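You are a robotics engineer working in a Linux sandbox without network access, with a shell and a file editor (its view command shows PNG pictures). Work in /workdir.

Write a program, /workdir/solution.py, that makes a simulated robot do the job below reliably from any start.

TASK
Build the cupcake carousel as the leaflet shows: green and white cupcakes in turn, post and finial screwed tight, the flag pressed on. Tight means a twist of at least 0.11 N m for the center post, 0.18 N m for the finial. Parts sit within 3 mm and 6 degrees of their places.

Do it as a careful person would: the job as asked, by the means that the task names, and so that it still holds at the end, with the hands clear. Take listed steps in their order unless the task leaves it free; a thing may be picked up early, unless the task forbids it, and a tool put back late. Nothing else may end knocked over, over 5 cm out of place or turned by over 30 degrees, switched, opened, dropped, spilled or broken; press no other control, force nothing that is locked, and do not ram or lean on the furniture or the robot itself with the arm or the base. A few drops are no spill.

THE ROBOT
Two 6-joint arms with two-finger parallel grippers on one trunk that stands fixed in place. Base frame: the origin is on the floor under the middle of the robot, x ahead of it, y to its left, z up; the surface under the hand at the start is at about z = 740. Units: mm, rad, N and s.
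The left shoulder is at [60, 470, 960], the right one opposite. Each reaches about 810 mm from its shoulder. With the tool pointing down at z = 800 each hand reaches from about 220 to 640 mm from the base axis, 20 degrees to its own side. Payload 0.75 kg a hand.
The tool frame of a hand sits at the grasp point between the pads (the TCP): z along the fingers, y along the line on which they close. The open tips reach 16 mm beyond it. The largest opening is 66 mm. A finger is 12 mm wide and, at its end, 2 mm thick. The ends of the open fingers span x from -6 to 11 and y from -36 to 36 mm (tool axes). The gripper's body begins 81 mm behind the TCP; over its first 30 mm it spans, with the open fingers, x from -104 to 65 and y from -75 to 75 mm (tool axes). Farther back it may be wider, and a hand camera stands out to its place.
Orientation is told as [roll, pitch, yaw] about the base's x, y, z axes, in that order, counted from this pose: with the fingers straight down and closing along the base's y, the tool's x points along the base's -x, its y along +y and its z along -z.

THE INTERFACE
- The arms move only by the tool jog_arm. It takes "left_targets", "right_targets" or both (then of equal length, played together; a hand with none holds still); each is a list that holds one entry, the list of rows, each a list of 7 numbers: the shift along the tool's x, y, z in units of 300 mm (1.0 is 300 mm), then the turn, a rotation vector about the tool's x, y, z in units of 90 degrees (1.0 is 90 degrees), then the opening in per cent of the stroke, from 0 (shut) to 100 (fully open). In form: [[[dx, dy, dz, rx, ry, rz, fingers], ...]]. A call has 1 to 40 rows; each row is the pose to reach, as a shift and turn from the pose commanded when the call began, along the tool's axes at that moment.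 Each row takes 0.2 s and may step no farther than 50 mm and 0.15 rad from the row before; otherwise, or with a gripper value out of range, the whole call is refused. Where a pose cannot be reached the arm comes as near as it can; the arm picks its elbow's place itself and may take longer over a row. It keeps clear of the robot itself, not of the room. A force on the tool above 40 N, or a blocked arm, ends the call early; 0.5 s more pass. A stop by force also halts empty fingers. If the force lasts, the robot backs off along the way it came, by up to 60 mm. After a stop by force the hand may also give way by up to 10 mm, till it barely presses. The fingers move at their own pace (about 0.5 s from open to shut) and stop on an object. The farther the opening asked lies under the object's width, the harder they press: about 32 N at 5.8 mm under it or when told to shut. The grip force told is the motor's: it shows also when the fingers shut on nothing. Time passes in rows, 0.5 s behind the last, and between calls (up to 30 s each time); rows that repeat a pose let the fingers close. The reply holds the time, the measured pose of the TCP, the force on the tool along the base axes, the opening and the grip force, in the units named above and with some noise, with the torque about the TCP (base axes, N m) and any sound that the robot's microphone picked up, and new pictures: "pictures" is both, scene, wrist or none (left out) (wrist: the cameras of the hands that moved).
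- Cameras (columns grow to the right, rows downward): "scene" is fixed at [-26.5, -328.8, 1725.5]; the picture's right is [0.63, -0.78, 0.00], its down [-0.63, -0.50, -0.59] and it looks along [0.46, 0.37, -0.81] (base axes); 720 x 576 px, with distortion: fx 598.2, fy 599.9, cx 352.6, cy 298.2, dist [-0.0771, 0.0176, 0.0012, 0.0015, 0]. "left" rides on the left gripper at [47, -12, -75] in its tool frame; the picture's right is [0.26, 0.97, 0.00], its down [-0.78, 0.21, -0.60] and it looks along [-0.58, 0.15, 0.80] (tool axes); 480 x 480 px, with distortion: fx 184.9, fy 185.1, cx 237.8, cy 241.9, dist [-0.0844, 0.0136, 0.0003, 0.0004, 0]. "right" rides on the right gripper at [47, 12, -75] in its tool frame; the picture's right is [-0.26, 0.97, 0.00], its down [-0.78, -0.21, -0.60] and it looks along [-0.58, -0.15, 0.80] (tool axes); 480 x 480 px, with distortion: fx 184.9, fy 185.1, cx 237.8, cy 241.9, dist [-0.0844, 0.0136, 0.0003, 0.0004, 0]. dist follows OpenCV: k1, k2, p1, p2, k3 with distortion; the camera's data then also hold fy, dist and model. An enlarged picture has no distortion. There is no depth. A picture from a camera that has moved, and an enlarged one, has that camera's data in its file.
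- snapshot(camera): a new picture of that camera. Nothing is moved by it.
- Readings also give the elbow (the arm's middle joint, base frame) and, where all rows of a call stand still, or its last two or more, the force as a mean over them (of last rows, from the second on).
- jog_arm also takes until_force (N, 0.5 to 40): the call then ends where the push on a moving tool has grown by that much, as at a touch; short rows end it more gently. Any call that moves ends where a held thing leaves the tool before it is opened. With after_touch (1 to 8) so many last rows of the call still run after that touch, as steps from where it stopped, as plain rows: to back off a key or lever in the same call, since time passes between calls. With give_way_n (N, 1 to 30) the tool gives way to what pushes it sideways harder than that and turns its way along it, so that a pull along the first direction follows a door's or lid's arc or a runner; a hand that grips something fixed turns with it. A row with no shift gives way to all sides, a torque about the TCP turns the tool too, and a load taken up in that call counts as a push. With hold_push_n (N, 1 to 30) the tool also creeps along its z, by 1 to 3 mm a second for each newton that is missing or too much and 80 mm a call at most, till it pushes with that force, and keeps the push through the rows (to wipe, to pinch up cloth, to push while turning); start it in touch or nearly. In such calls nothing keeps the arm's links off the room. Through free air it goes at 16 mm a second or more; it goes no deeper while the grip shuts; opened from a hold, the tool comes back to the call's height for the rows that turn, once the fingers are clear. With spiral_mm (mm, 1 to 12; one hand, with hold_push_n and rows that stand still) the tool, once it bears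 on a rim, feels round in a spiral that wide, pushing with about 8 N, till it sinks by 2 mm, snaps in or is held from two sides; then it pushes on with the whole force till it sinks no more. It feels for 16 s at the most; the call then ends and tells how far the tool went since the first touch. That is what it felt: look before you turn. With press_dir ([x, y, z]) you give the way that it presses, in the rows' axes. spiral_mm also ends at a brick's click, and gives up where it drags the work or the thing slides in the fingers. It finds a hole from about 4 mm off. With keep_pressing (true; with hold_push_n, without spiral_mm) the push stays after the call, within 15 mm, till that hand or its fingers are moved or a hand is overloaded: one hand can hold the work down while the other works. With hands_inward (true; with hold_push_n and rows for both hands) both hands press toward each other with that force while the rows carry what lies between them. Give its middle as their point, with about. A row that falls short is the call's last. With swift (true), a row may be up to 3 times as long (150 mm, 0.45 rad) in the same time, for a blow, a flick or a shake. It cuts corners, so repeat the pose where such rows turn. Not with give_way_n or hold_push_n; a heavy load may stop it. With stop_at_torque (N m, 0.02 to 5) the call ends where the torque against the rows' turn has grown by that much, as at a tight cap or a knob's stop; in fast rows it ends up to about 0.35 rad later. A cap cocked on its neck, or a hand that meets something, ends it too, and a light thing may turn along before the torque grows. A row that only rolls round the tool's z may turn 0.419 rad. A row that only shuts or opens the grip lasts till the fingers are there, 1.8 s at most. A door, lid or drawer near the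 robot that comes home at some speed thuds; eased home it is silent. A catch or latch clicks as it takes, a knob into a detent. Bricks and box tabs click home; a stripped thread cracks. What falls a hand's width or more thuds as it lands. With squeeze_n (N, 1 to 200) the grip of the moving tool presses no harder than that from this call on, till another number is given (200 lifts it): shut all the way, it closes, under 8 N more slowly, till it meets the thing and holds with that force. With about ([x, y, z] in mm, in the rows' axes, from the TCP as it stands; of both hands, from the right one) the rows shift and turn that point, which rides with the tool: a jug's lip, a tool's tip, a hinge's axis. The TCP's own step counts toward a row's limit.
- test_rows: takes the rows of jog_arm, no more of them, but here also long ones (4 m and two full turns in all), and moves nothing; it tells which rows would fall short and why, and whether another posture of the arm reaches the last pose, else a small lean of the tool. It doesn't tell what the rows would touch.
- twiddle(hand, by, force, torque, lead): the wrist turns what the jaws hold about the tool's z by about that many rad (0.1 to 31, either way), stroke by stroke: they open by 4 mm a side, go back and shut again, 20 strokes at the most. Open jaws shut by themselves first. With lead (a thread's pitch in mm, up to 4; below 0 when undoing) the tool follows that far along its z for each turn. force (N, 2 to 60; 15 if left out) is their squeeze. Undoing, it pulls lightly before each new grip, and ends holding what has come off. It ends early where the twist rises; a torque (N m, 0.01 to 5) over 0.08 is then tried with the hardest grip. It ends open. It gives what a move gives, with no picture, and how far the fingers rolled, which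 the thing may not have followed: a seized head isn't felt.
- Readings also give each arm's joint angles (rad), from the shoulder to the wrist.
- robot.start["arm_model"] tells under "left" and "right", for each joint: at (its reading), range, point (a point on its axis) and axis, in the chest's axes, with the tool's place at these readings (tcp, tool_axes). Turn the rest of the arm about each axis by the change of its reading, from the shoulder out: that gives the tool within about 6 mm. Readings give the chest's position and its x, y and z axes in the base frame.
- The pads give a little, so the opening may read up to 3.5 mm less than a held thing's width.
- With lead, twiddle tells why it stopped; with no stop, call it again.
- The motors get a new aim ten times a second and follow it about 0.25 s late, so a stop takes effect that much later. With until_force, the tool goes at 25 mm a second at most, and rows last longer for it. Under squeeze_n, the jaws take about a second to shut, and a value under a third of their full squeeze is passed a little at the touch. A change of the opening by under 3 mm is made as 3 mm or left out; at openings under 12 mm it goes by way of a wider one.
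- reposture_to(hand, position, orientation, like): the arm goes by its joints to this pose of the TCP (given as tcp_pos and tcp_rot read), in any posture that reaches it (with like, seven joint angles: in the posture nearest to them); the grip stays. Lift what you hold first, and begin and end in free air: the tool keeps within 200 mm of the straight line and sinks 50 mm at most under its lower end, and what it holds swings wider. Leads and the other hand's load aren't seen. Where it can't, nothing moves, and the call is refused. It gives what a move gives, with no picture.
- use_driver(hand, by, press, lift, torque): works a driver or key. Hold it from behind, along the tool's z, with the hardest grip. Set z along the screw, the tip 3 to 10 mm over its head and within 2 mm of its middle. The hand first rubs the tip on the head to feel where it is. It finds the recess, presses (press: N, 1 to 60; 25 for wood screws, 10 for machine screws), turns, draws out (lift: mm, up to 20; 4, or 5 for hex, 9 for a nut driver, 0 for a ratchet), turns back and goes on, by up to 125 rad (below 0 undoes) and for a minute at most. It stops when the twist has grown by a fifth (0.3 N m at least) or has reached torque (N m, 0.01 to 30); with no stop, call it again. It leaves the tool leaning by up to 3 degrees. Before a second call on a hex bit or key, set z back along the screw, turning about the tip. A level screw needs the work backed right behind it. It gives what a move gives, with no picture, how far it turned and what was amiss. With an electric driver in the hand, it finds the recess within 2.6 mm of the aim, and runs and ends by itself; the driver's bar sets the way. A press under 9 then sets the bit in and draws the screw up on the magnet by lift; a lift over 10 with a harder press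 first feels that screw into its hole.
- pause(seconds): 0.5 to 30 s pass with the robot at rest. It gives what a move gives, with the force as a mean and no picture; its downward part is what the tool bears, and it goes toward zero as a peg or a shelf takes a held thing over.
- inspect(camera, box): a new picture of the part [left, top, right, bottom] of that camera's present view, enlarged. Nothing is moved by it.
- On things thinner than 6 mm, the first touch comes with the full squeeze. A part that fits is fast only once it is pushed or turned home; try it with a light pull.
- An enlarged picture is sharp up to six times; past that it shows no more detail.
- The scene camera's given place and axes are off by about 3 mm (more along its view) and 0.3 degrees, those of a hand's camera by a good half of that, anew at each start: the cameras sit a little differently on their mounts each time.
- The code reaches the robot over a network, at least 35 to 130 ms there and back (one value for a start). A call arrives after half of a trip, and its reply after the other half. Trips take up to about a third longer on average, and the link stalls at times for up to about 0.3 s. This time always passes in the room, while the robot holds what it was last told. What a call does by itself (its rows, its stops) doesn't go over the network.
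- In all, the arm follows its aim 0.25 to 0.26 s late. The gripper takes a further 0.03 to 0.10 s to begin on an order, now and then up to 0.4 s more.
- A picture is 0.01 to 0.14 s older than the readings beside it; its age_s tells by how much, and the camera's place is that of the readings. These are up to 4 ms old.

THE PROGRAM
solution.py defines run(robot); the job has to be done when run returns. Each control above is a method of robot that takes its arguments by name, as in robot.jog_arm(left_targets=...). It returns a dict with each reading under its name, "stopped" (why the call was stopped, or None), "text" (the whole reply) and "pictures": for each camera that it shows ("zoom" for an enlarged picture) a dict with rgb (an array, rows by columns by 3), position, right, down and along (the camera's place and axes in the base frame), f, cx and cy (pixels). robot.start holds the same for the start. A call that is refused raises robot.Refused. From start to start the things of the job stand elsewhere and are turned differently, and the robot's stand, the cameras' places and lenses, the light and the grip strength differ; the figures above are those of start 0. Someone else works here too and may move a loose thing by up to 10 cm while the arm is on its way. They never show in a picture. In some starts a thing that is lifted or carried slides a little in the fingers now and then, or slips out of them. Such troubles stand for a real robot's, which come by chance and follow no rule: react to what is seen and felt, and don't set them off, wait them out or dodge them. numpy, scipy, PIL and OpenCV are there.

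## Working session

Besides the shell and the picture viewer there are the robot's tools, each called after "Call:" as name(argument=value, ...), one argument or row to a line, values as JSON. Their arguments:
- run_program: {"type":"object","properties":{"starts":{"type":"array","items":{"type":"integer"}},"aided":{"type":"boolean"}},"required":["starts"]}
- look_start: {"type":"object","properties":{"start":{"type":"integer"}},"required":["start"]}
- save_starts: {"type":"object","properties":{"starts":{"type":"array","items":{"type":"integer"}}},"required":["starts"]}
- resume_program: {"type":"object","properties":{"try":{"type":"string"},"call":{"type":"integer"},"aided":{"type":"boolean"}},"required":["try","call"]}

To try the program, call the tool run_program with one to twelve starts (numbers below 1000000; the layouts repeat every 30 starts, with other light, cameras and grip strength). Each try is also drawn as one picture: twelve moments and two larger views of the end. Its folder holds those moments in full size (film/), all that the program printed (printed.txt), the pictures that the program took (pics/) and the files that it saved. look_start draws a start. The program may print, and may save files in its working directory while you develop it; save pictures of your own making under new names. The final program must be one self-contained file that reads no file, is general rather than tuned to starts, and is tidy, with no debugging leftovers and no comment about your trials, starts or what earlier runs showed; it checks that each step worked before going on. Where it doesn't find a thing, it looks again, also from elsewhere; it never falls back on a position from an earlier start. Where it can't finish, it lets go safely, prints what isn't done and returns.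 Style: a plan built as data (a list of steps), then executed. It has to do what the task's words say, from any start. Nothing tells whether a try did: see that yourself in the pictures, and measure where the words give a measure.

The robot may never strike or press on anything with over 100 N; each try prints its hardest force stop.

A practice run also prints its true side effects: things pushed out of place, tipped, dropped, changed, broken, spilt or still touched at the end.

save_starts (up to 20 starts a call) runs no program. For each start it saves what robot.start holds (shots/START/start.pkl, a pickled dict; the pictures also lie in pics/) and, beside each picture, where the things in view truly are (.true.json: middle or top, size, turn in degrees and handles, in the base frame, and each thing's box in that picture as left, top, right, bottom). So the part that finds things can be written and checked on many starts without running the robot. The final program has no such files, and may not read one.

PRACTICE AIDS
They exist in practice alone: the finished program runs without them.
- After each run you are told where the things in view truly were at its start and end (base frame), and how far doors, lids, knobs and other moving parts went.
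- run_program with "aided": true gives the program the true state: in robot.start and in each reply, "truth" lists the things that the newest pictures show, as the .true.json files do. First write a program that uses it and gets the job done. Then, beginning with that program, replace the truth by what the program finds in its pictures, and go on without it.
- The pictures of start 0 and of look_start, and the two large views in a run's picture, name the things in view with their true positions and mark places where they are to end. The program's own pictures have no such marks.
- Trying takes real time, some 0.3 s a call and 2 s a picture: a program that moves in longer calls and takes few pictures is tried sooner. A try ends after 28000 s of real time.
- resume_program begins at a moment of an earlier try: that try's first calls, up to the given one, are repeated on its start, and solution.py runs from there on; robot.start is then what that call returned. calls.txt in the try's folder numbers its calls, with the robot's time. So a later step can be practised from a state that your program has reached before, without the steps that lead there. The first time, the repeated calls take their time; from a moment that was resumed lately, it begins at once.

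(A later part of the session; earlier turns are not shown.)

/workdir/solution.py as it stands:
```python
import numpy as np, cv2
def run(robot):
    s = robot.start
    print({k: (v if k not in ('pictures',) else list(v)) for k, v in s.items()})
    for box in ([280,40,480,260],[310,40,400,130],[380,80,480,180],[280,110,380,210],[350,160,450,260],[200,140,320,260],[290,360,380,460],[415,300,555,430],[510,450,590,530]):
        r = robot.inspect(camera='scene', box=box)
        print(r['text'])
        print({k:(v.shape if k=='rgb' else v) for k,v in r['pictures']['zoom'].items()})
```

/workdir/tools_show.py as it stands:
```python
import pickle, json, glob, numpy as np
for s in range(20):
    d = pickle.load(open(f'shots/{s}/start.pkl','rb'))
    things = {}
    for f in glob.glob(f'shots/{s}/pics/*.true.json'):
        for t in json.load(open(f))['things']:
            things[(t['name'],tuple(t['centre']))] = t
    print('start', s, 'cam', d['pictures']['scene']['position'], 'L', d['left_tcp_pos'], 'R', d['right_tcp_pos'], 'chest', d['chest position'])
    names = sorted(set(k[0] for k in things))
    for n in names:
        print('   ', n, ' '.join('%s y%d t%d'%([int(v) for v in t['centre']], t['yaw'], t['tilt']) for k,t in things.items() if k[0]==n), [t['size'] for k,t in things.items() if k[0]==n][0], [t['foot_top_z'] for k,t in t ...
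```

View /workdir/tmp/m0.jpg

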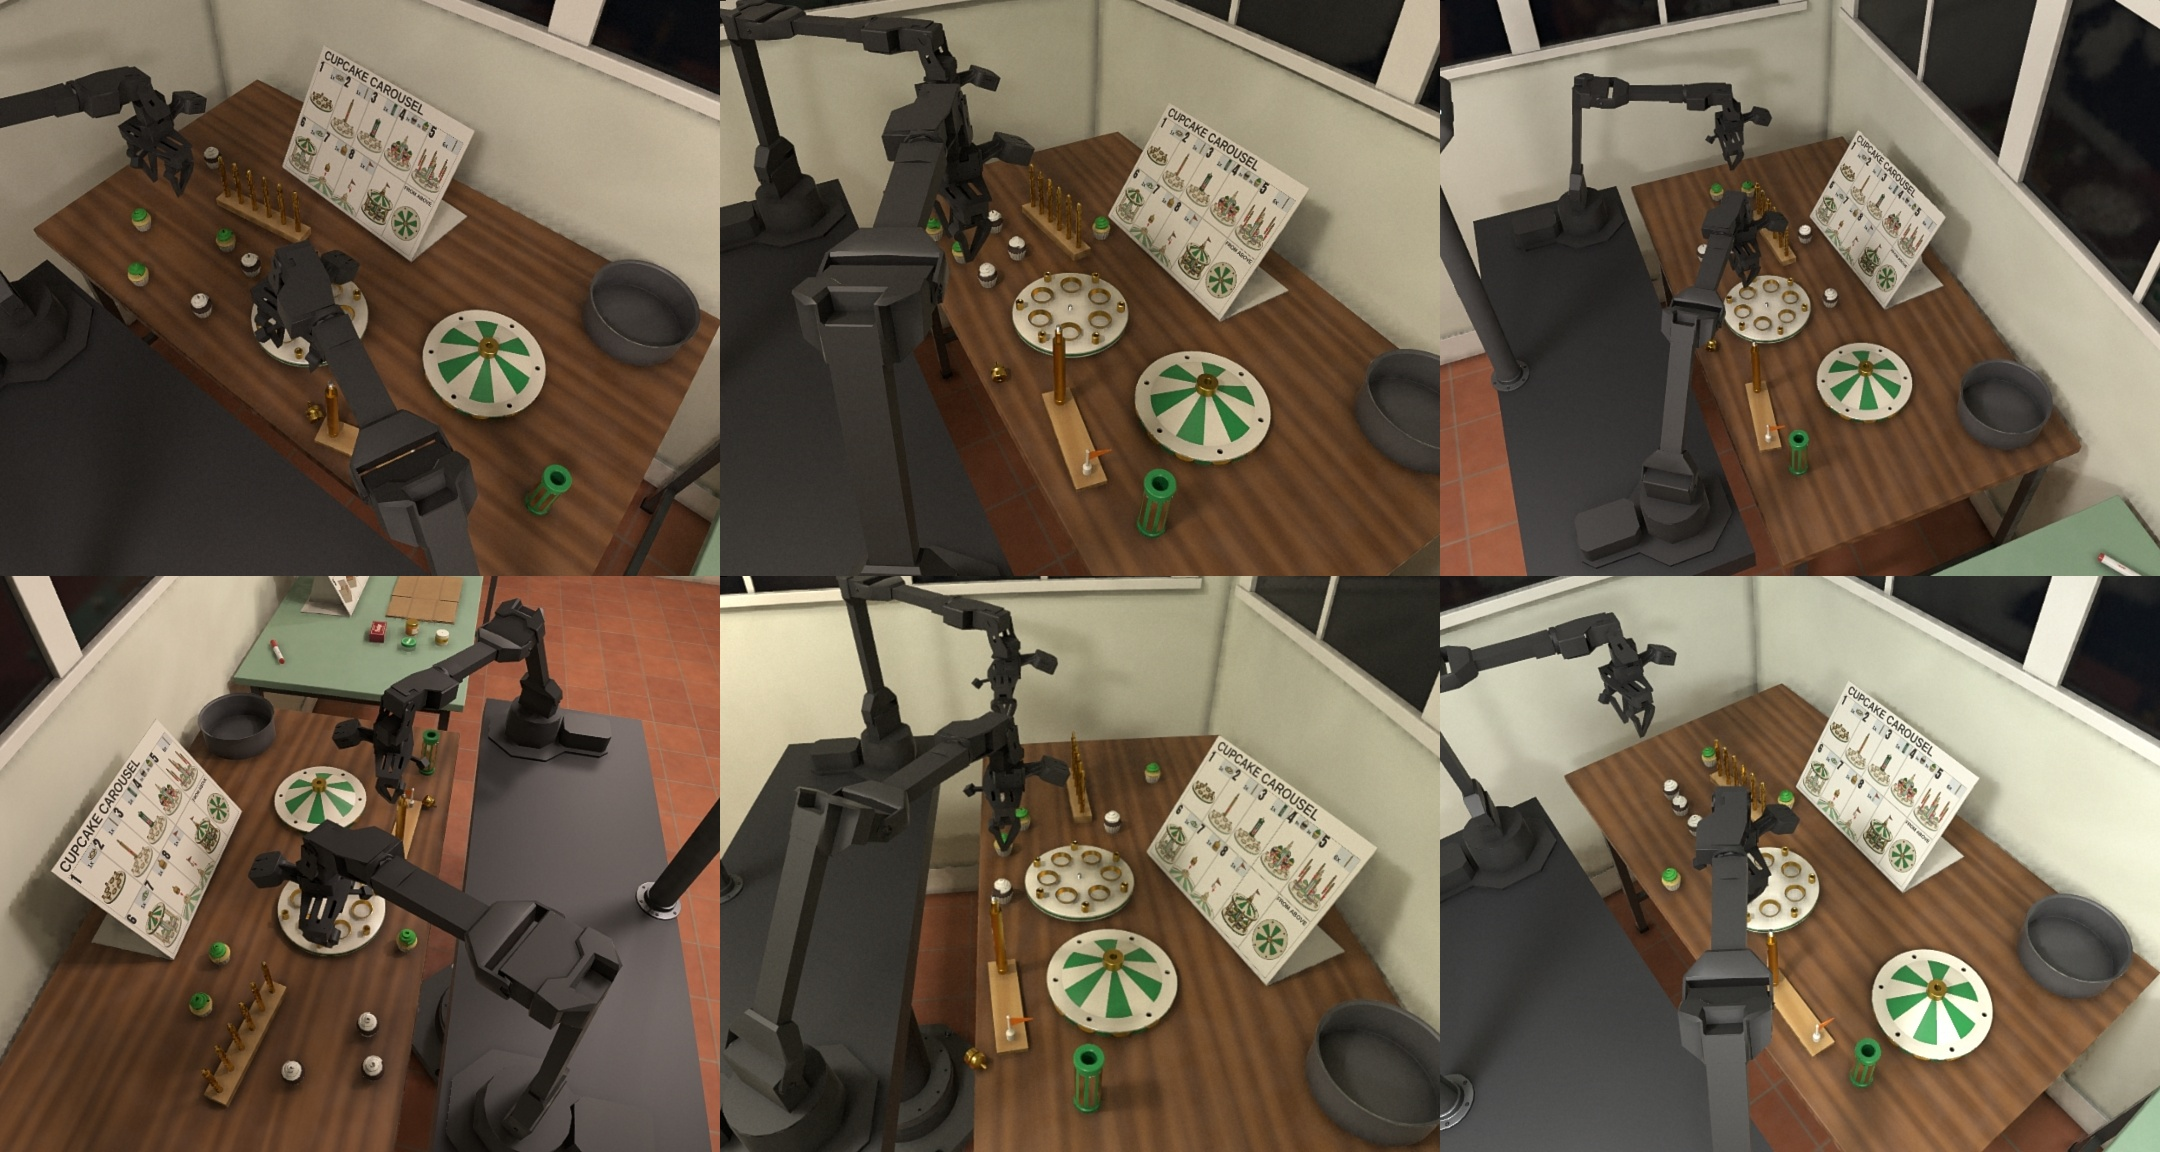

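View /workdir/tmp/m6.jpg

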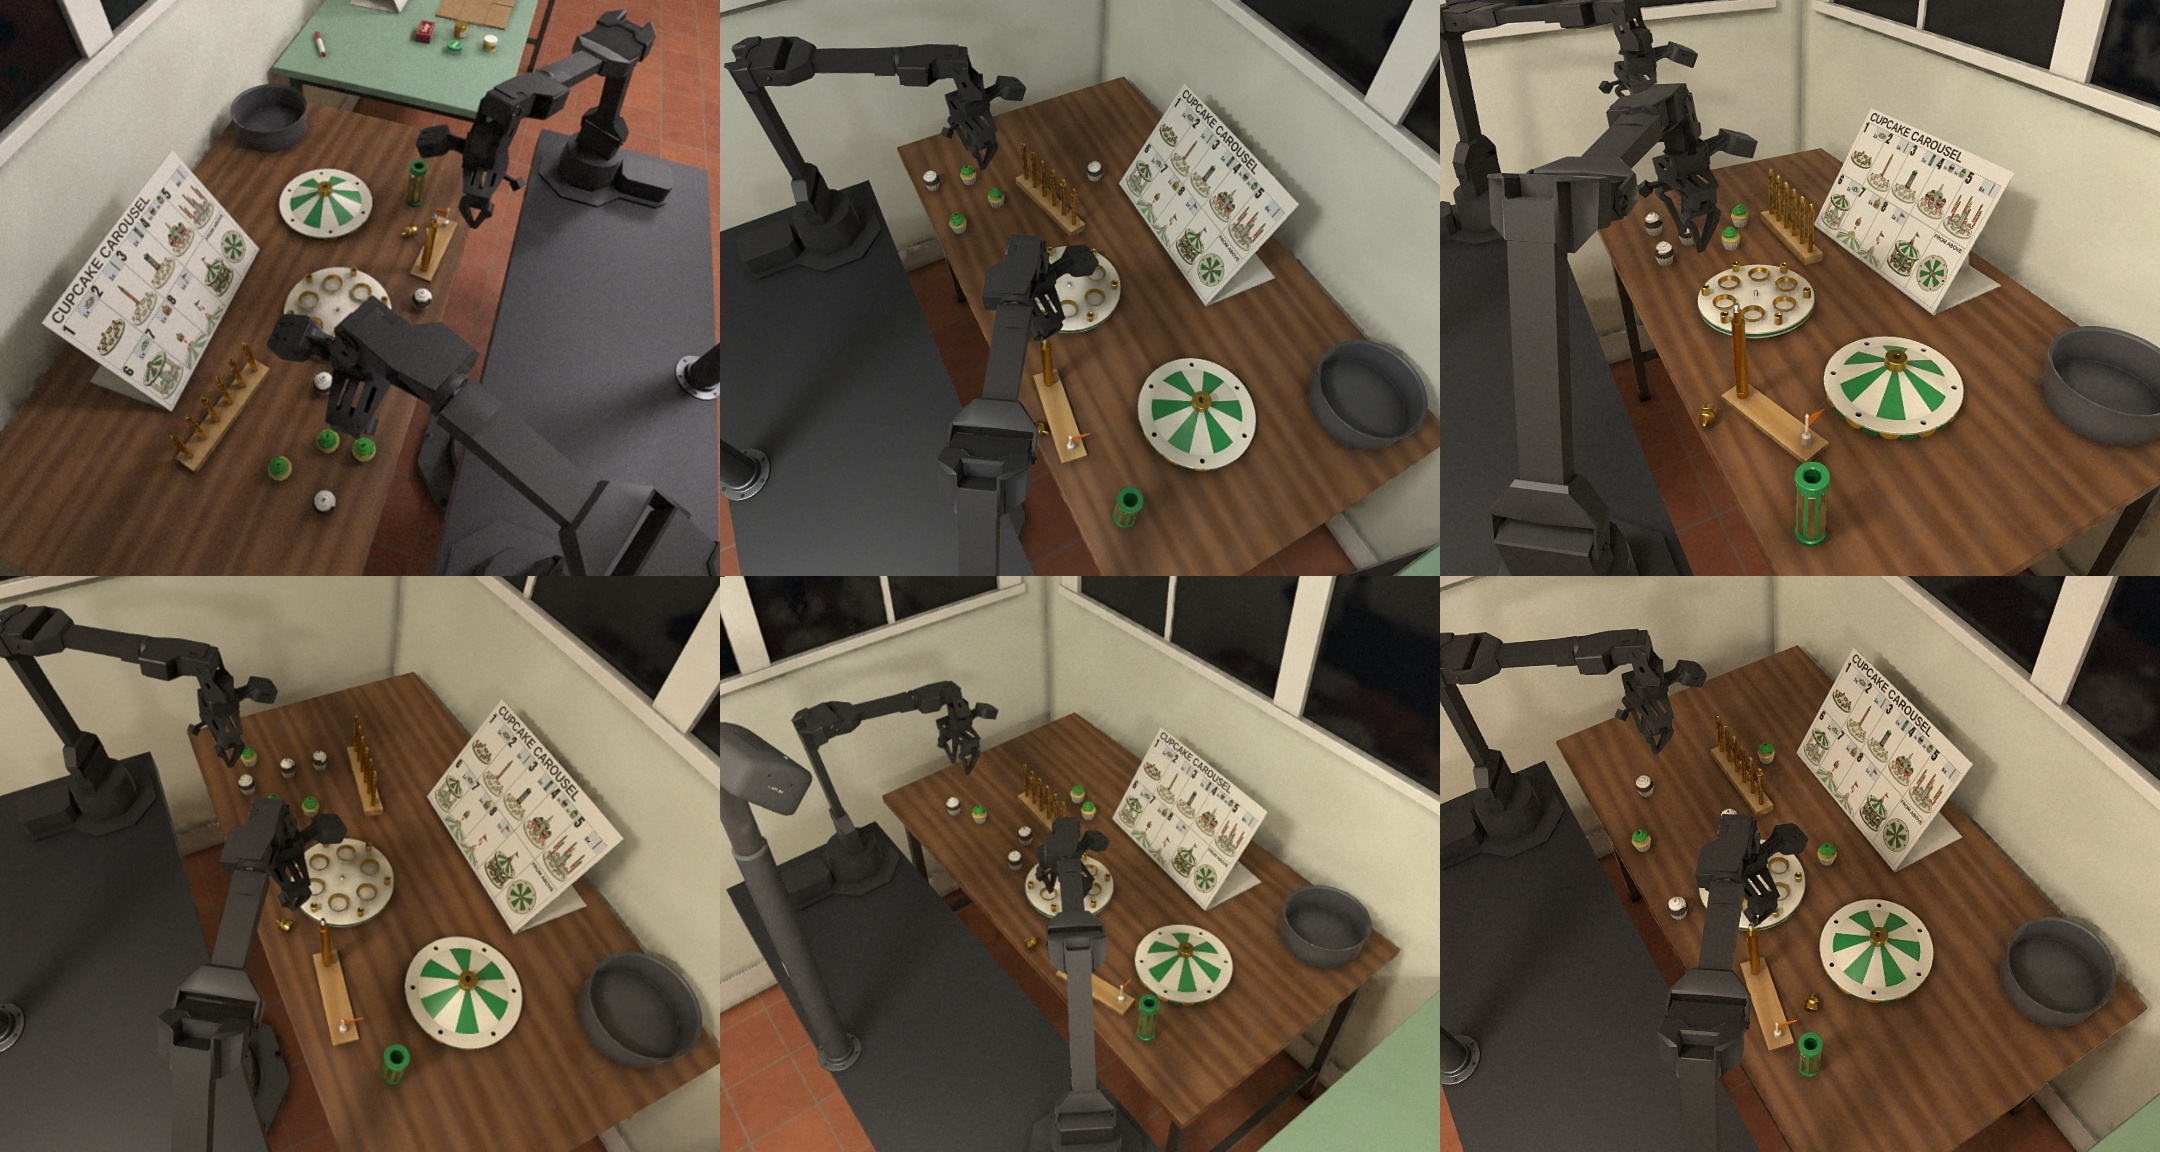

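View /workdir/tmp/m12.jpg

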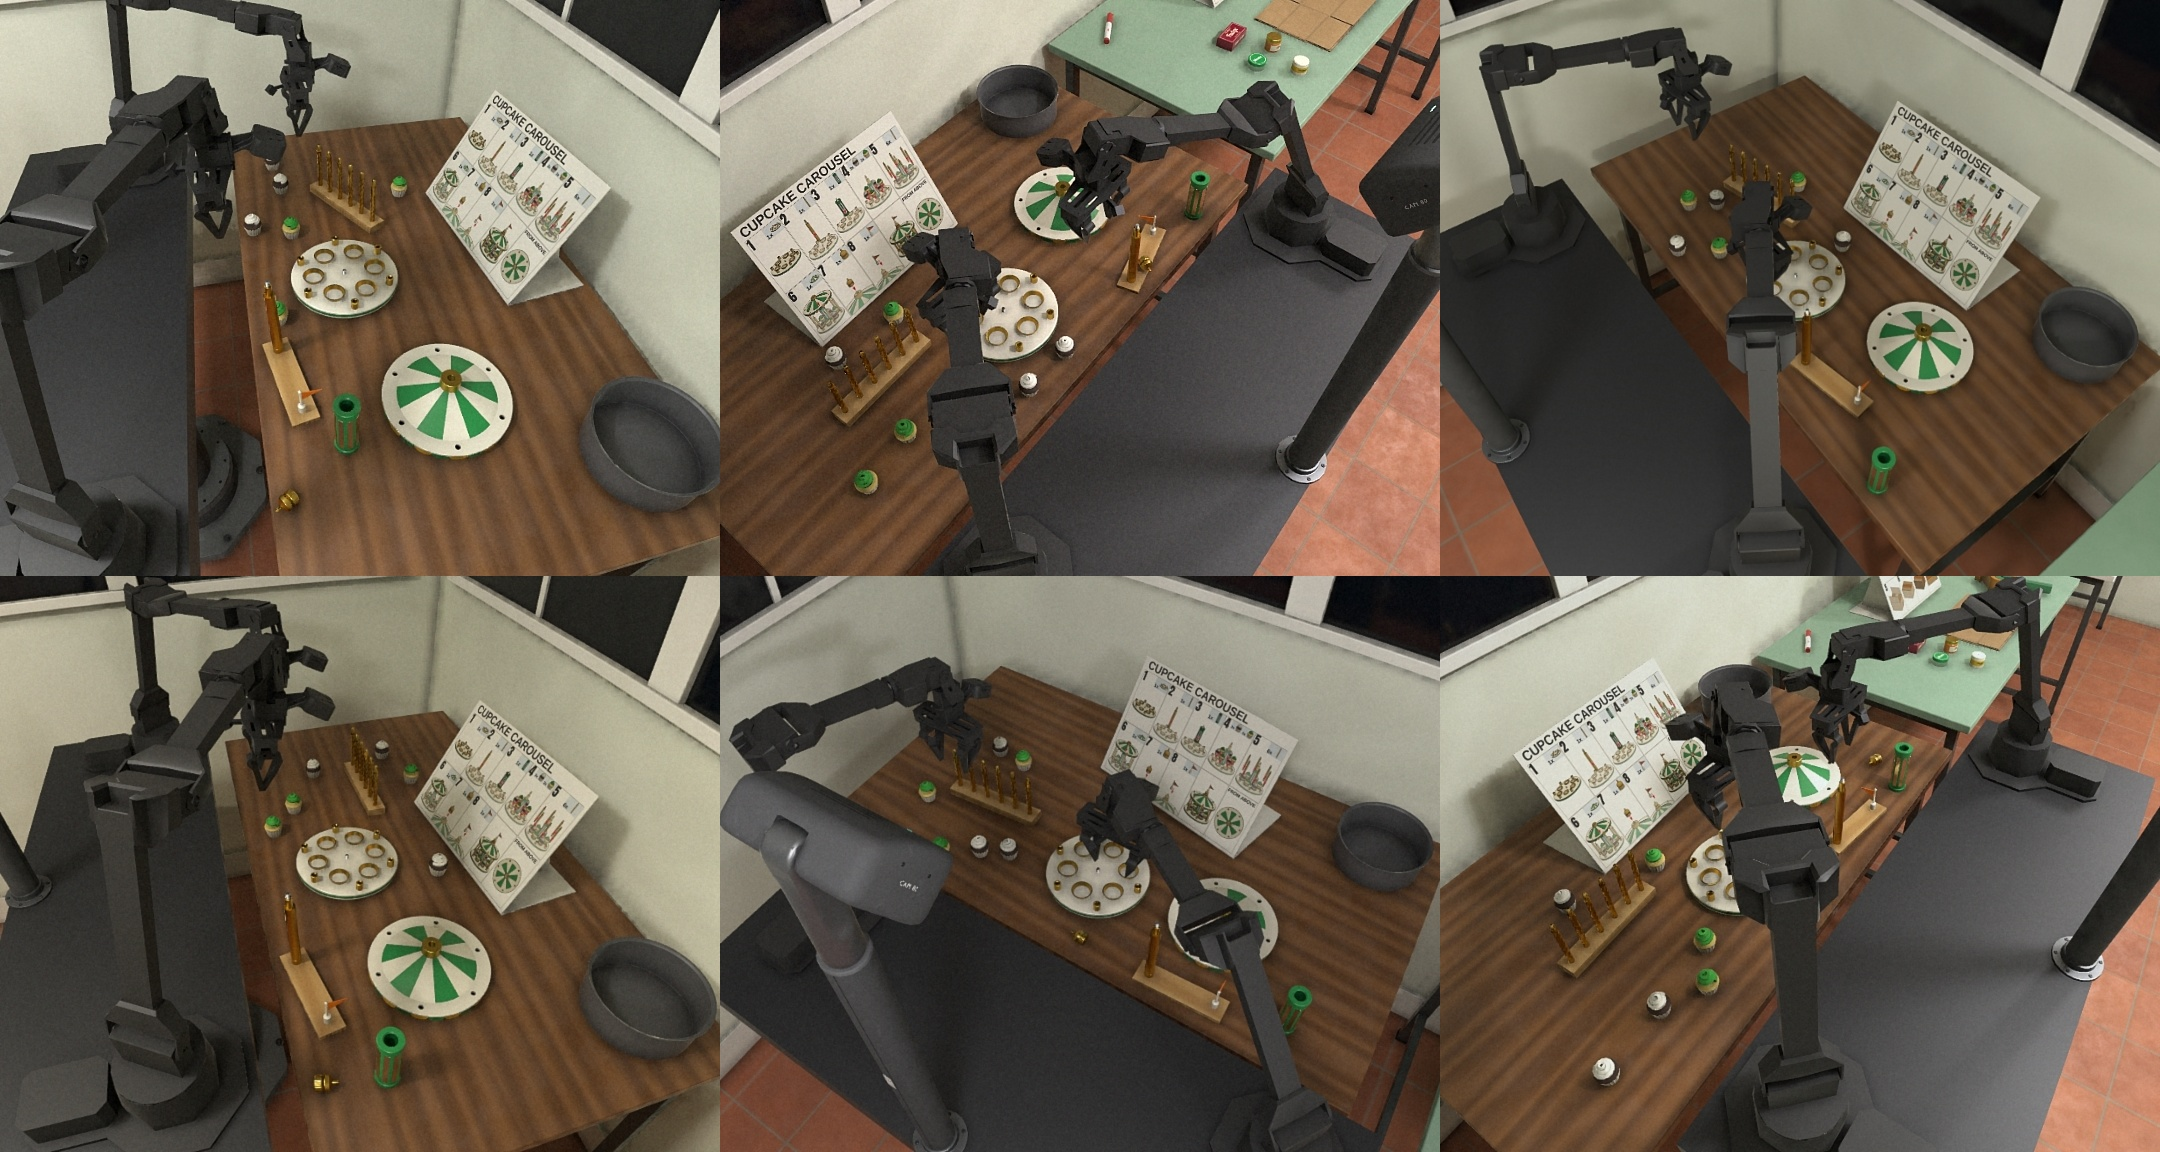

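```bash
cd /workdir; python3 tools_show.py | awk '{print $1,$2}' | grep -v start | sort | uniq -c | sort -rn | head -30; python3 tools_show.py | tail -22 | cut -c1-220; python3 -c "
import cv2, numpy as np
ims=[cv2.imread(f'runs/002_start0/pics/00{s}_zoom.png') for s in (6,7,8,9)]
cv2.imwrite('tmp/a.jpg', np.vstack([np.hstack(ims[:2]),np.hstack(ims[2:])]))
"
```

```text
     20 twisted pole
     20 striped canopy
     20 mirror drum
     20 mini cupcake
     20 center post
      3 finial [293,
      1 finial [454,
      1 finial [416,
      1 finial [408,
      1 finial [407,
      1 finial [379,
      1 finial [335,
      1 finial [330,
      1 finial [310,
      1 finial [308,
      1 finial [303,
      1 finial [291,
      1 finial [287,
      1 finial [282,
      1 finial [277,
      1 finial [276,
      1 finial [275,
      1 finial [272,
    twisted pole [494, 527, 810] y-86 t0 [497, 488, 810] y-86 t0 [499, 448, 810] y-86 t0 [502, 408, 810] y-86 t0 [505, 368, 810] y-86 t0 [507, 328, 810] y-86 t0 [12.0, 12.0, 132.0] [744.0, 876.0]
start 17 cam [ -66.3  683.8 1637.6] L [367.8, 198.4, 1036.9] R [338.5, -97.3, 994.0] chest [0.1, 0.0, 960.1]
    center post [317, -85, 842] y-96 t0 [20.0, 20.0, 183.0] [750.0, 933.0]
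    finial [379, -383, 754] y-174 t83 [28.0, 28.0, 37.0] [734.0, 775.0]
    mini cupcake [331, 353, 766] y-169 t0 [365, 574, 766] y17 t0 [610, 185, 766] y-11 t0 [373, 436, 766] y-95 t0 [391, 286, 766] y107 t0 [689, 370, 766] y-97 t0 [42.0, 40.0, 53.0] [740.0, 793.0]
    mirror drum [291, -339, 800] y179 t0 [41.0, 39.0, 120.0] [740.0, 860.0]
    striped canopy [520, -225, 774] y-1 t0 [230.0, 230.0, 68.0] [740.0, 808.0]
    twisted pole [573, 459, 810] y-88 t0 [575, 419, 810] y-88 t0 [576, 379, 810] y-88 t0 [578, 339, 810] y-88 t0 [580, 299, 810] y-88 t0 [581, 259, 810] y-88 t0 [12.0, 12.0, 132.0] [744.0, 876.0]
start 18 cam [ -52.1  584.3 1819.8] L [354.0, 681.9, 1022.7] R [363.1, -206.0, 1042.9] chest [-0.1, -0.0, 960.1]
    center post [410, -244, 842] y-91 t0 [20.0, 20.0, 183.0] [750.0, 933.0]
    finial [454, -520, 754] y-72 t83 [28.0, 28.0, 37.0] [734.0, 775.0]
    mini cupcake [475, 446, 766] y155 t0 [558, 464, 766] y-39 t0 [383, 1, 766] y176 t0 [511, 175, 766] y-122 t0 [401, 182, 766] y91 t0 [455, 307, 766] y-161 t0 [42.0, 40.0, 53.0] [740.0, 793.0]
    mirror drum [391, -514, 800] y-170 t0 [41.0, 39.0, 120.0] [740.0, 860.0]
    striped canopy [599, -339, 774] y168 t0 [230.0, 230.0, 68.0] [740.0, 808.0]
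    twisted pole [719, 297, 810] y-110 t0 [705, 259, 810] y-110 t0 [691, 222, 810] y-110 t0 [678, 184, 810] y-110 t0 [664, 147, 810] y-110 t0 [650, 109, 810] y-110 t0 [12.0, 12.0, 132.0] [744.0, 876.0]
start 19 cam [-382.4 -808.4 2324.3] L [297.7, 743.6, 1031.7] R [342.7, -81.3, 1025.4] chest [-0.1, -0.0, 960.0]
    center post [355, -171, 842] y-83 t0 [20.0, 20.0, 183.0] [750.0, 933.0]
    finial [407, -229, 754] y-13 t86 [28.0, 28.0, 37.0] [739.0, 769.0]
    mini cupcake [469, 300, 766] y-56 t0 [764, 354, 766] y-5 t0 [535, 355, 766] y86 t0 [442, 482, 766] y-119 t0 [688, 189, 766] y147 t0 [425, 158, 766] y-89 t0 [42.0, 40.0, 53.0] [740.0, 793.0]
    mirror drum [405, -455, 800] y-169 t0 [41.0, 39.0, 120.0] [740.0, 860.0]
    striped canopy [607, -370, 774] y172 t0 [230.0, 230.0, 68.0] [740.0, 808.0]
    twisted pole [601, 414, 810] y-87 t0 [604, 374, 810] y-87 t0 [606, 334, 810] y-87 t0 [608, 294, 810] y-87 t0 [610, 254, 810] y-87 t0 [612, 214, 810] y-87 t0 [12.0, 12.0, 132.0] [744.0, 876.0]
```

View /workdir/tmp/a.jpg

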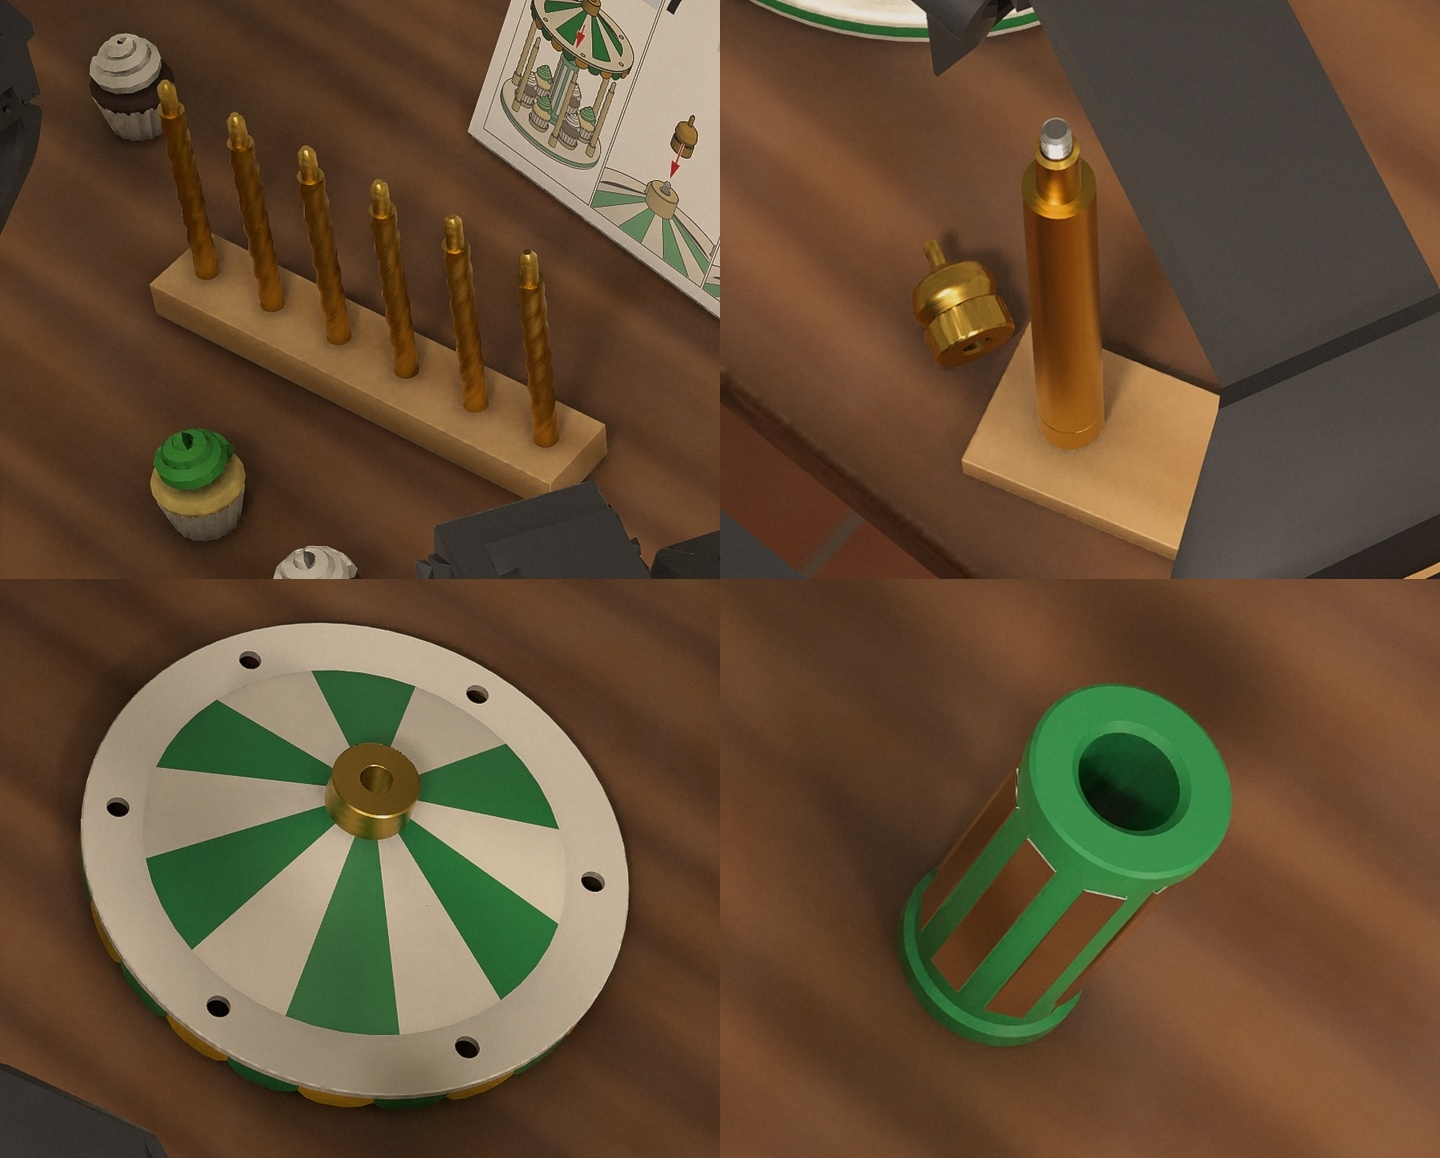

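```bash
cd /workdir; cat > tmp/cams.py <<'EOF'
import pickle, numpy as np, cv2
from scipy.spatial.transform import Rotation as Rot
np.set_printoptions(precision=2, suppress=True, linewidth=200)
for s in range(20):
    d = pickle.load(open(f'shots/{s}/start.pkl','rb'))
    out=[]
    for h in ('left','right'):
        R = Rot.from_euler('xyz', d[h+'_tcp_rot']).as_matrix()@np.diag([-1,1,-1.])
        p = np.array(d[h+'_tcp_pos']); c=d['pictures'][h]
        out.append('%s %s %s f%.0f %s'%(R.T@(c['position']-p), R.T@c['along'], R.T@c['right'], c['f'], c['rgb'].shape[:2]))
    print(s, *out, 'scene f', d['pictures']['scene']['f'], d['arm_model']['left']['point'][1])
ims=[]
for s in range(12):
    d = pickle.load(open(f'shots/{s}/start.pkl','rb'))
    ims.append(d['pictures']['left']['rgb'][...,::-1])
cv2.imwrite('tmp/a.jpg', np.vstack([np.hstack(ims[k:k+4]) for k in (0,4,8)]))
EOF
python3 tmp/cams.py
```

```text
0 [ 47.45 -12.65 -75.94] [-0.58  0.15  0.8 ] [ 0.26  0.97 -0.  ] f185 (480, 480) [ 46.89  12.7  -74.8 ] [-0.58 -0.15  0.8 ] [-0.25  0.97 -0.  ] f185 (480, 480) scene f 598.2 [60.0, 470.0, 0.0]
1 [ 46.92 -12.54 -76.04] [-0.58  0.15  0.8 ] [ 0.26  0.97 -0.  ] f185 (480, 480) [ 47.53  12.31 -74.73] [-0.58 -0.15  0.8 ] [-0.25  0.97 -0.  ] f185 (480, 480) scene f 561.9 [60.0, 470.0, 0.0]
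2 [ 47.26 -12.86 -75.87] [-0.58  0.15  0.8 ] [ 0.26  0.97 -0.  ] f185 (480, 480) [ 46.72  12.94 -74.84] [-0.58 -0.15  0.8 ] [-0.26  0.97 -0.  ] f185 (480, 480) scene f 728.5 [60.0, 470.0, 0.0]
3 [ 46.91 -12.88 -75.86] [-0.58  0.15  0.8 ] [ 0.26  0.97 -0.  ] f185 (480, 480) [ 47.43  13.01 -74.9 ] [-0.58 -0.15  0.8 ] [-0.26  0.97 -0.  ] f185 (480, 480) scene f 525.0 [60.0, 470.0, 0.0]
4 [ 47.59 -12.66 -75.99] [-0.58  0.15  0.8 ] [0.26 0.97 0.  ] f185 (480, 480) [ 46.68  12.79 -75.02] [-0.58 -0.15  0.8 ] [-0.26  0.97 -0.  ] f185 (480, 480) scene f 560.3 [60.0, 470.0, 0.0]
5 [ 46.83 -12.46 -75.96] [-0.58  0.15  0.8 ] [ 0.26  0.97 -0.  ] f185 (480, 480) [ 47.3   12.61 -74.59] [-0.58 -0.15  0.8 ] [-0.26  0.97 -0.  ] f185 (480, 480) scene f 568.6 [60.0, 470.0, 0.0]
6 [ 46.74 -12.45 -75.61] [-0.58  0.15  0.8 ] [ 0.26  0.97 -0.  ] f185 (480, 480) [ 47.43  12.36 -74.7 ] [-0.58 -0.15  0.8 ] [-0.26  0.97 -0.  ] f185 (480, 480) scene f 511.1 [60.0, 470.0, 0.0]
7 [ 46.97 -12.73 -75.84] [-0.58  0.15  0.8 ] [0.26 0.97 0.  ] f185 (480, 480) [ 47.22  12.85 -74.93] [-0.58 -0.15  0.8 ] [-0.26  0.97 -0.  ] f185 (480, 480) scene f 545.6 [60.0, 470.0, 0.0]
8 [ 47.09 -12.93 -75.84] [-0.58  0.15  0.8 ] [0.26 0.97 0.  ] f185 (480, 480) [ 47.38  12.86 -74.97] [-0.58 -0.15  0.8 ] [-0.26  0.97  0.  ] f185 (480, 480) scene f 597.1 [60.0, 470.0, 0.0]
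9 [ 46.61 -12.64 -75.69] [-0.58  0.15  0.8 ] [ 0.26  0.97 -0.  ] f185 (480, 480) [ 47.64  12.5  -75.12] [-0.58 -0.15  0.8 ] [-0.25  0.97 -0.  ] f185 (480, 480) scene f 501.3 [60.0, 470.0, 0.0]
10 [ 47.15 -12.2  -75.92] [-0.58  0.15  0.8 ] [0.26 0.97 0.  ] f185 (480, 480) [ 46.93  12.05 -74.82] [-0.58 -0.15  0.8 ] [-0.26  0.97  0.  ] f185 (480, 480) scene f 728.5 [60.0, 470.0, 0.0]
11 [ 46.75 -12.48 -75.87] [-0.58  0.15  0.8 ] [ 0.26  0.97 -0.  ] f185 (480, 480) [ 47.58  12.19 -74.97] [-0.58 -0.15  0.8 ] [-0.26  0.97 -0.  ] f185 (480, 480) scene f 676.1 [60.0, 470.0, 0.0]
12 [ 46.62 -12.31 -75.74] [-0.58  0.15  0.8 ] [ 0.26  0.97 -0.  ] f185 (480, 480) [ 47.91  12.21 -75.02] [-0.58 -0.15  0.8 ] [-0.25  0.97 -0.  ] f185 (480, 480) scene f 512.5 [60.0, 470.0, 0.0]
13 [ 47.07 -12.98 -75.75] [-0.58  0.15  0.8 ] [ 0.25  0.97 -0.  ] f185 (480, 480) [ 47.05  12.75 -75.22] [-0.58 -0.15  0.8 ] [-0.26  0.97 -0.  ] f185 (480, 480) scene f 728.5 [60.0, 470.0, 0.0]
14 [ 47.25 -13.02 -75.88] [-0.58  0.15  0.8 ] [ 0.26  0.97 -0.  ] f185 (480, 480) [ 47.25  12.95 -74.93] [-0.58 -0.15  0.8 ] [-0.26  0.97 -0.  ] f185 (480, 480) scene f 670.6 [60.0, 470.0, 0.0]
15 [ 47.21 -12.5  -75.67] [-0.58  0.15  0.8 ] [ 0.26  0.97 -0.  ] f185 (480, 480) [ 46.93  12.86 -74.83] [-0.58 -0.15  0.8 ] [-0.26  0.97 -0.  ] f185 (480, 480) scene f 515.4 [60.0, 470.0, 0.0]
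16 [ 46.72 -12.36 -75.66] [-0.58  0.15  0.8 ] [ 0.26  0.97 -0.  ] f185 (480, 480) [ 47.51  12.15 -74.94] [-0.58 -0.15  0.8 ] [-0.26  0.97  0.  ] f185 (480, 480) scene f 686.7 [60.0, 470.0, 0.0]
17 [ 46.64 -12.62 -75.9 ] [-0.58  0.15  0.8 ] [0.26 0.97 0.  ] f185 (480, 480) [ 47.58  12.36 -74.96] [-0.58 -0.15  0.8 ] [-0.26  0.97 -0.  ] f185 (480, 480) scene f 553.0 [60.0, 470.0, 0.0]
18 [ 46.83 -12.25 -75.96] [-0.58  0.15  0.8 ] [0.25 0.97 0.  ] f185 (480, 480) [ 47.46  12.19 -74.93] [-0.58 -0.15  0.8 ] [-0.26  0.97  0.  ] f185 (480, 480) scene f 665.9 [60.0, 470.0, 0.0]
19 [ 46.68 -12.41 -75.88] [-0.58  0.15  0.8 ] [0.26 0.97 0.  ] f185 (480, 480) [ 47.8   12.36 -74.67] [-0.58 -0.15  0.8 ] [-0.25  0.97  0.  ] f185 (480, 480) scene f 728.5 [60.0, 470.0, 0.0]
```

View /workdir/tmp/a.jpg

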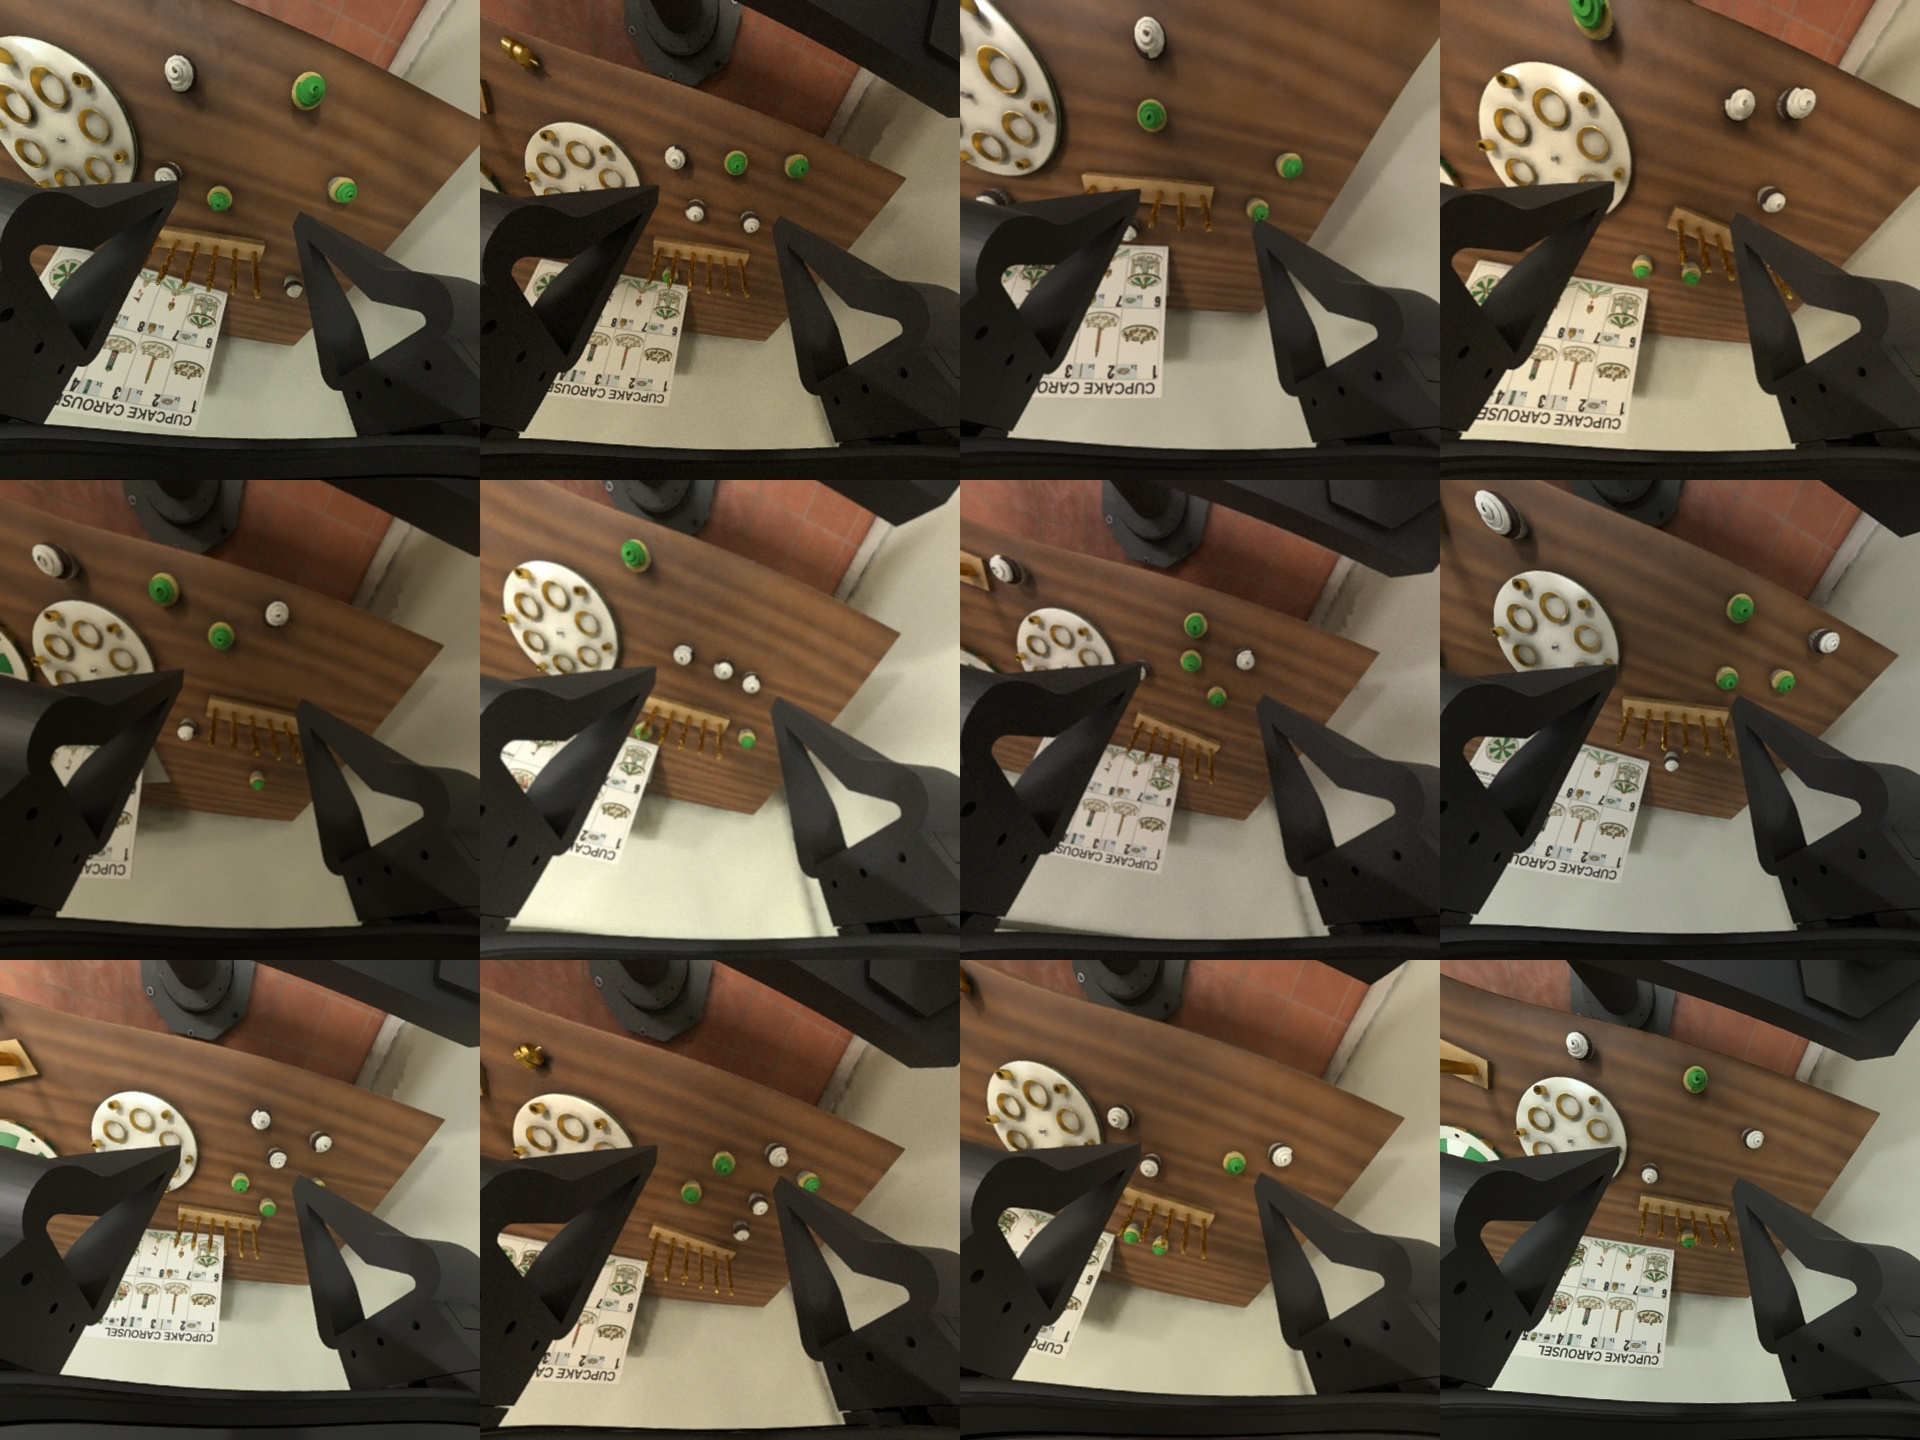

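```bash
mkdir -p /workdir/dev && cd /workdir && cat > dev/x_lib.py <<'EOF'
import numpy as np, cv2, pickle, time
from scipy.spatial.transform import Rotation as Rot
np.set_printoptions(precision=2, suppress=True, linewidth=200)
R0 = np.diag([-1., 1, -1])
SH = {'left': np.array([60., 470, 960]), 'right': np.array([60., -470, 960])}
def rv(v): return Rot.from_rotvec(v).as_matrix()
def lg(R): return Rot.from_matrix(R).as_rotvec()
def orient(az, tilt, roll=0.):
    return rv([0,0,az]) @ rv([0,-tilt,0]) @ R0 @ rv([0,0,roll])
LOG=[]
class Bot:
    def __init__(s, robot):
        s.r = robot; s.last = robot.start; s.grip={'left':100,'right':100}
    def call(s, name, tag='', **kw):
        t=time.time()
        rep = getattr(s.r, name)(**kw)
        if 'left_tcp_pos' in rep or 'right_tcp_pos' in rep: s.last = {**s.last, **rep}
        LOG.append(dict(name=name, tag=tag, kw=kw, rep=rep, last={k:v for k,v in s.last.items() if k not in ('pictures','arm_model')}, dt=time.time()-t))
        return rep
    def pose(s, h):
        return np.array(s.last[h+'_tcp_pos']), Rot.from_euler('xyz', s.last[h+'_tcp_rot']).as_matrix() @ R0
    def go(s, h, p, R=None, grip=None, step=30, hold=1, pictures='none', tag='', **kw):
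        p0, Ra = s.pose(h)
        if R is None: R = Ra
        if grip is not None: s.grip[h]=grip
        d = Ra.T @ (np.asarray(p,float)-p0); w = lg(Ra.T@R)
        n = int(max(1, np.ceil(np.linalg.norm(d)/step), np.ceil(np.linalg.norm(w)/0.12)))
        rows = [list(d*k/n/300)+list(w*k/n/(np.pi/2))+[s.grip[h]] for k in range(1,n+1)]
        rows += [rows[-1]]*hold
        return s.call('jog_arm', tag, **{h+'_targets':[[[float(v) for v in r] for r in rows]]}, pictures=pictures, **kw)
    def reach(s, h, p, R, n=2, **kw):
        for i in range(n):
            s.go(h,p,R,**kw)
            p1,R1=s.pose(h)
            print('   reach',h,i,p1-p,np.degrees(lg(R1@R.T)), s.last[h+'_wrist_force'], s.last['stopped'])
def proj(c, P):
    d=np.asarray(P,float)-c['position']
    x=d@c['right']/(d@c['along']); y=d@c['down']/(d@c['along'])
    if 'dist' in c:
        k1,k2,p1,p2,k3=c['dist']; r2=x*x+y*y; g=1+k1*r2+k2*r2*r2
        x,y=x*g+2*p1*x*y+p2*(r2+2*x*x), y*g+p1*(r2+2*y*y)+2*p2*x*y
    return np.stack([c['f']*x+c['cx'], c.get('fy',c['f'])*y+c['cy']],-1)
def back(c, uv, z):
    K=np.array([[c['f'],0,c['cx']],[0,c.get('fy',c['f']),c['cy']],[0,0,1]])
    xy=cv2.undistortPoints(np.array(uv,float).reshape(-1,1,2),K,np.array(c.get('dist',[0]*5),float))[0,0]
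    d=xy[0]*c['right']+xy[1]*c['down']+c['along']
    return c['position']+d*(z-c['position'][2])/d[2]
def save():
    pickle.dump(LOG, open('log.pkl','wb'))
EOF
cat > dev/x1.py <<'EOF'
def run(robot):
    b=Bot(robot)
    b.reach('left',[250,620,1050],orient(0.6,0),n=1)
    b.reach('right',[200,-700,1050],orient(-0.9,0),n=1)
    r=b.call('snapshot',camera='scene'); c=r['pictures']['scene']
    print(r['text'])
    best=None
    for x in range(380,560,10):
        for y in range(-120,200,10):
            a=np.linspace(0,6.28,24)
            P=np.array([[x+q*np.cos(t),y+q*np.sin(t),756] for t in a for q in (20,60,100)])
            uv=proj(c,P).astype(int).clip(0,575)
            sc=c['rgb'][uv[:,1],uv[:,0],2].mean()
            if best is None or sc>best[0]: best=(sc,x,y)
    print('base',best)
    B=np.array([best[1],best[2],756.])
    u,v=proj(c,B); w=c['f']*125/np.linalg.norm(B-c['position'])
    b.call('inspect',camera='scene',box=[int(u-w),int(v-w*.8),int(u+w),int(v+w*.8)])
    az=np.arctan2(B[1]-470,B[0]-60)
    for h,tilt,back_ in ((200,0,0),(100,0,0),(60,0.5,40)):
        p=B+[0,0,h]-back_*np.array([np.cos(az),np.sin(az),0])
        b.reach('left',p,orient(az,tilt),n=3)
        r=b.call('snapshot',camera='left')
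        b.call('inspect',camera='left',box=[120,40,360,280])
    b.call('snapshot',camera='scene')
    print([round(l['dt'],2) for l in LOG])
    save()
EOF
cat dev/x_lib.py dev/x1.py > solution.py
```

```text
(no output)
```

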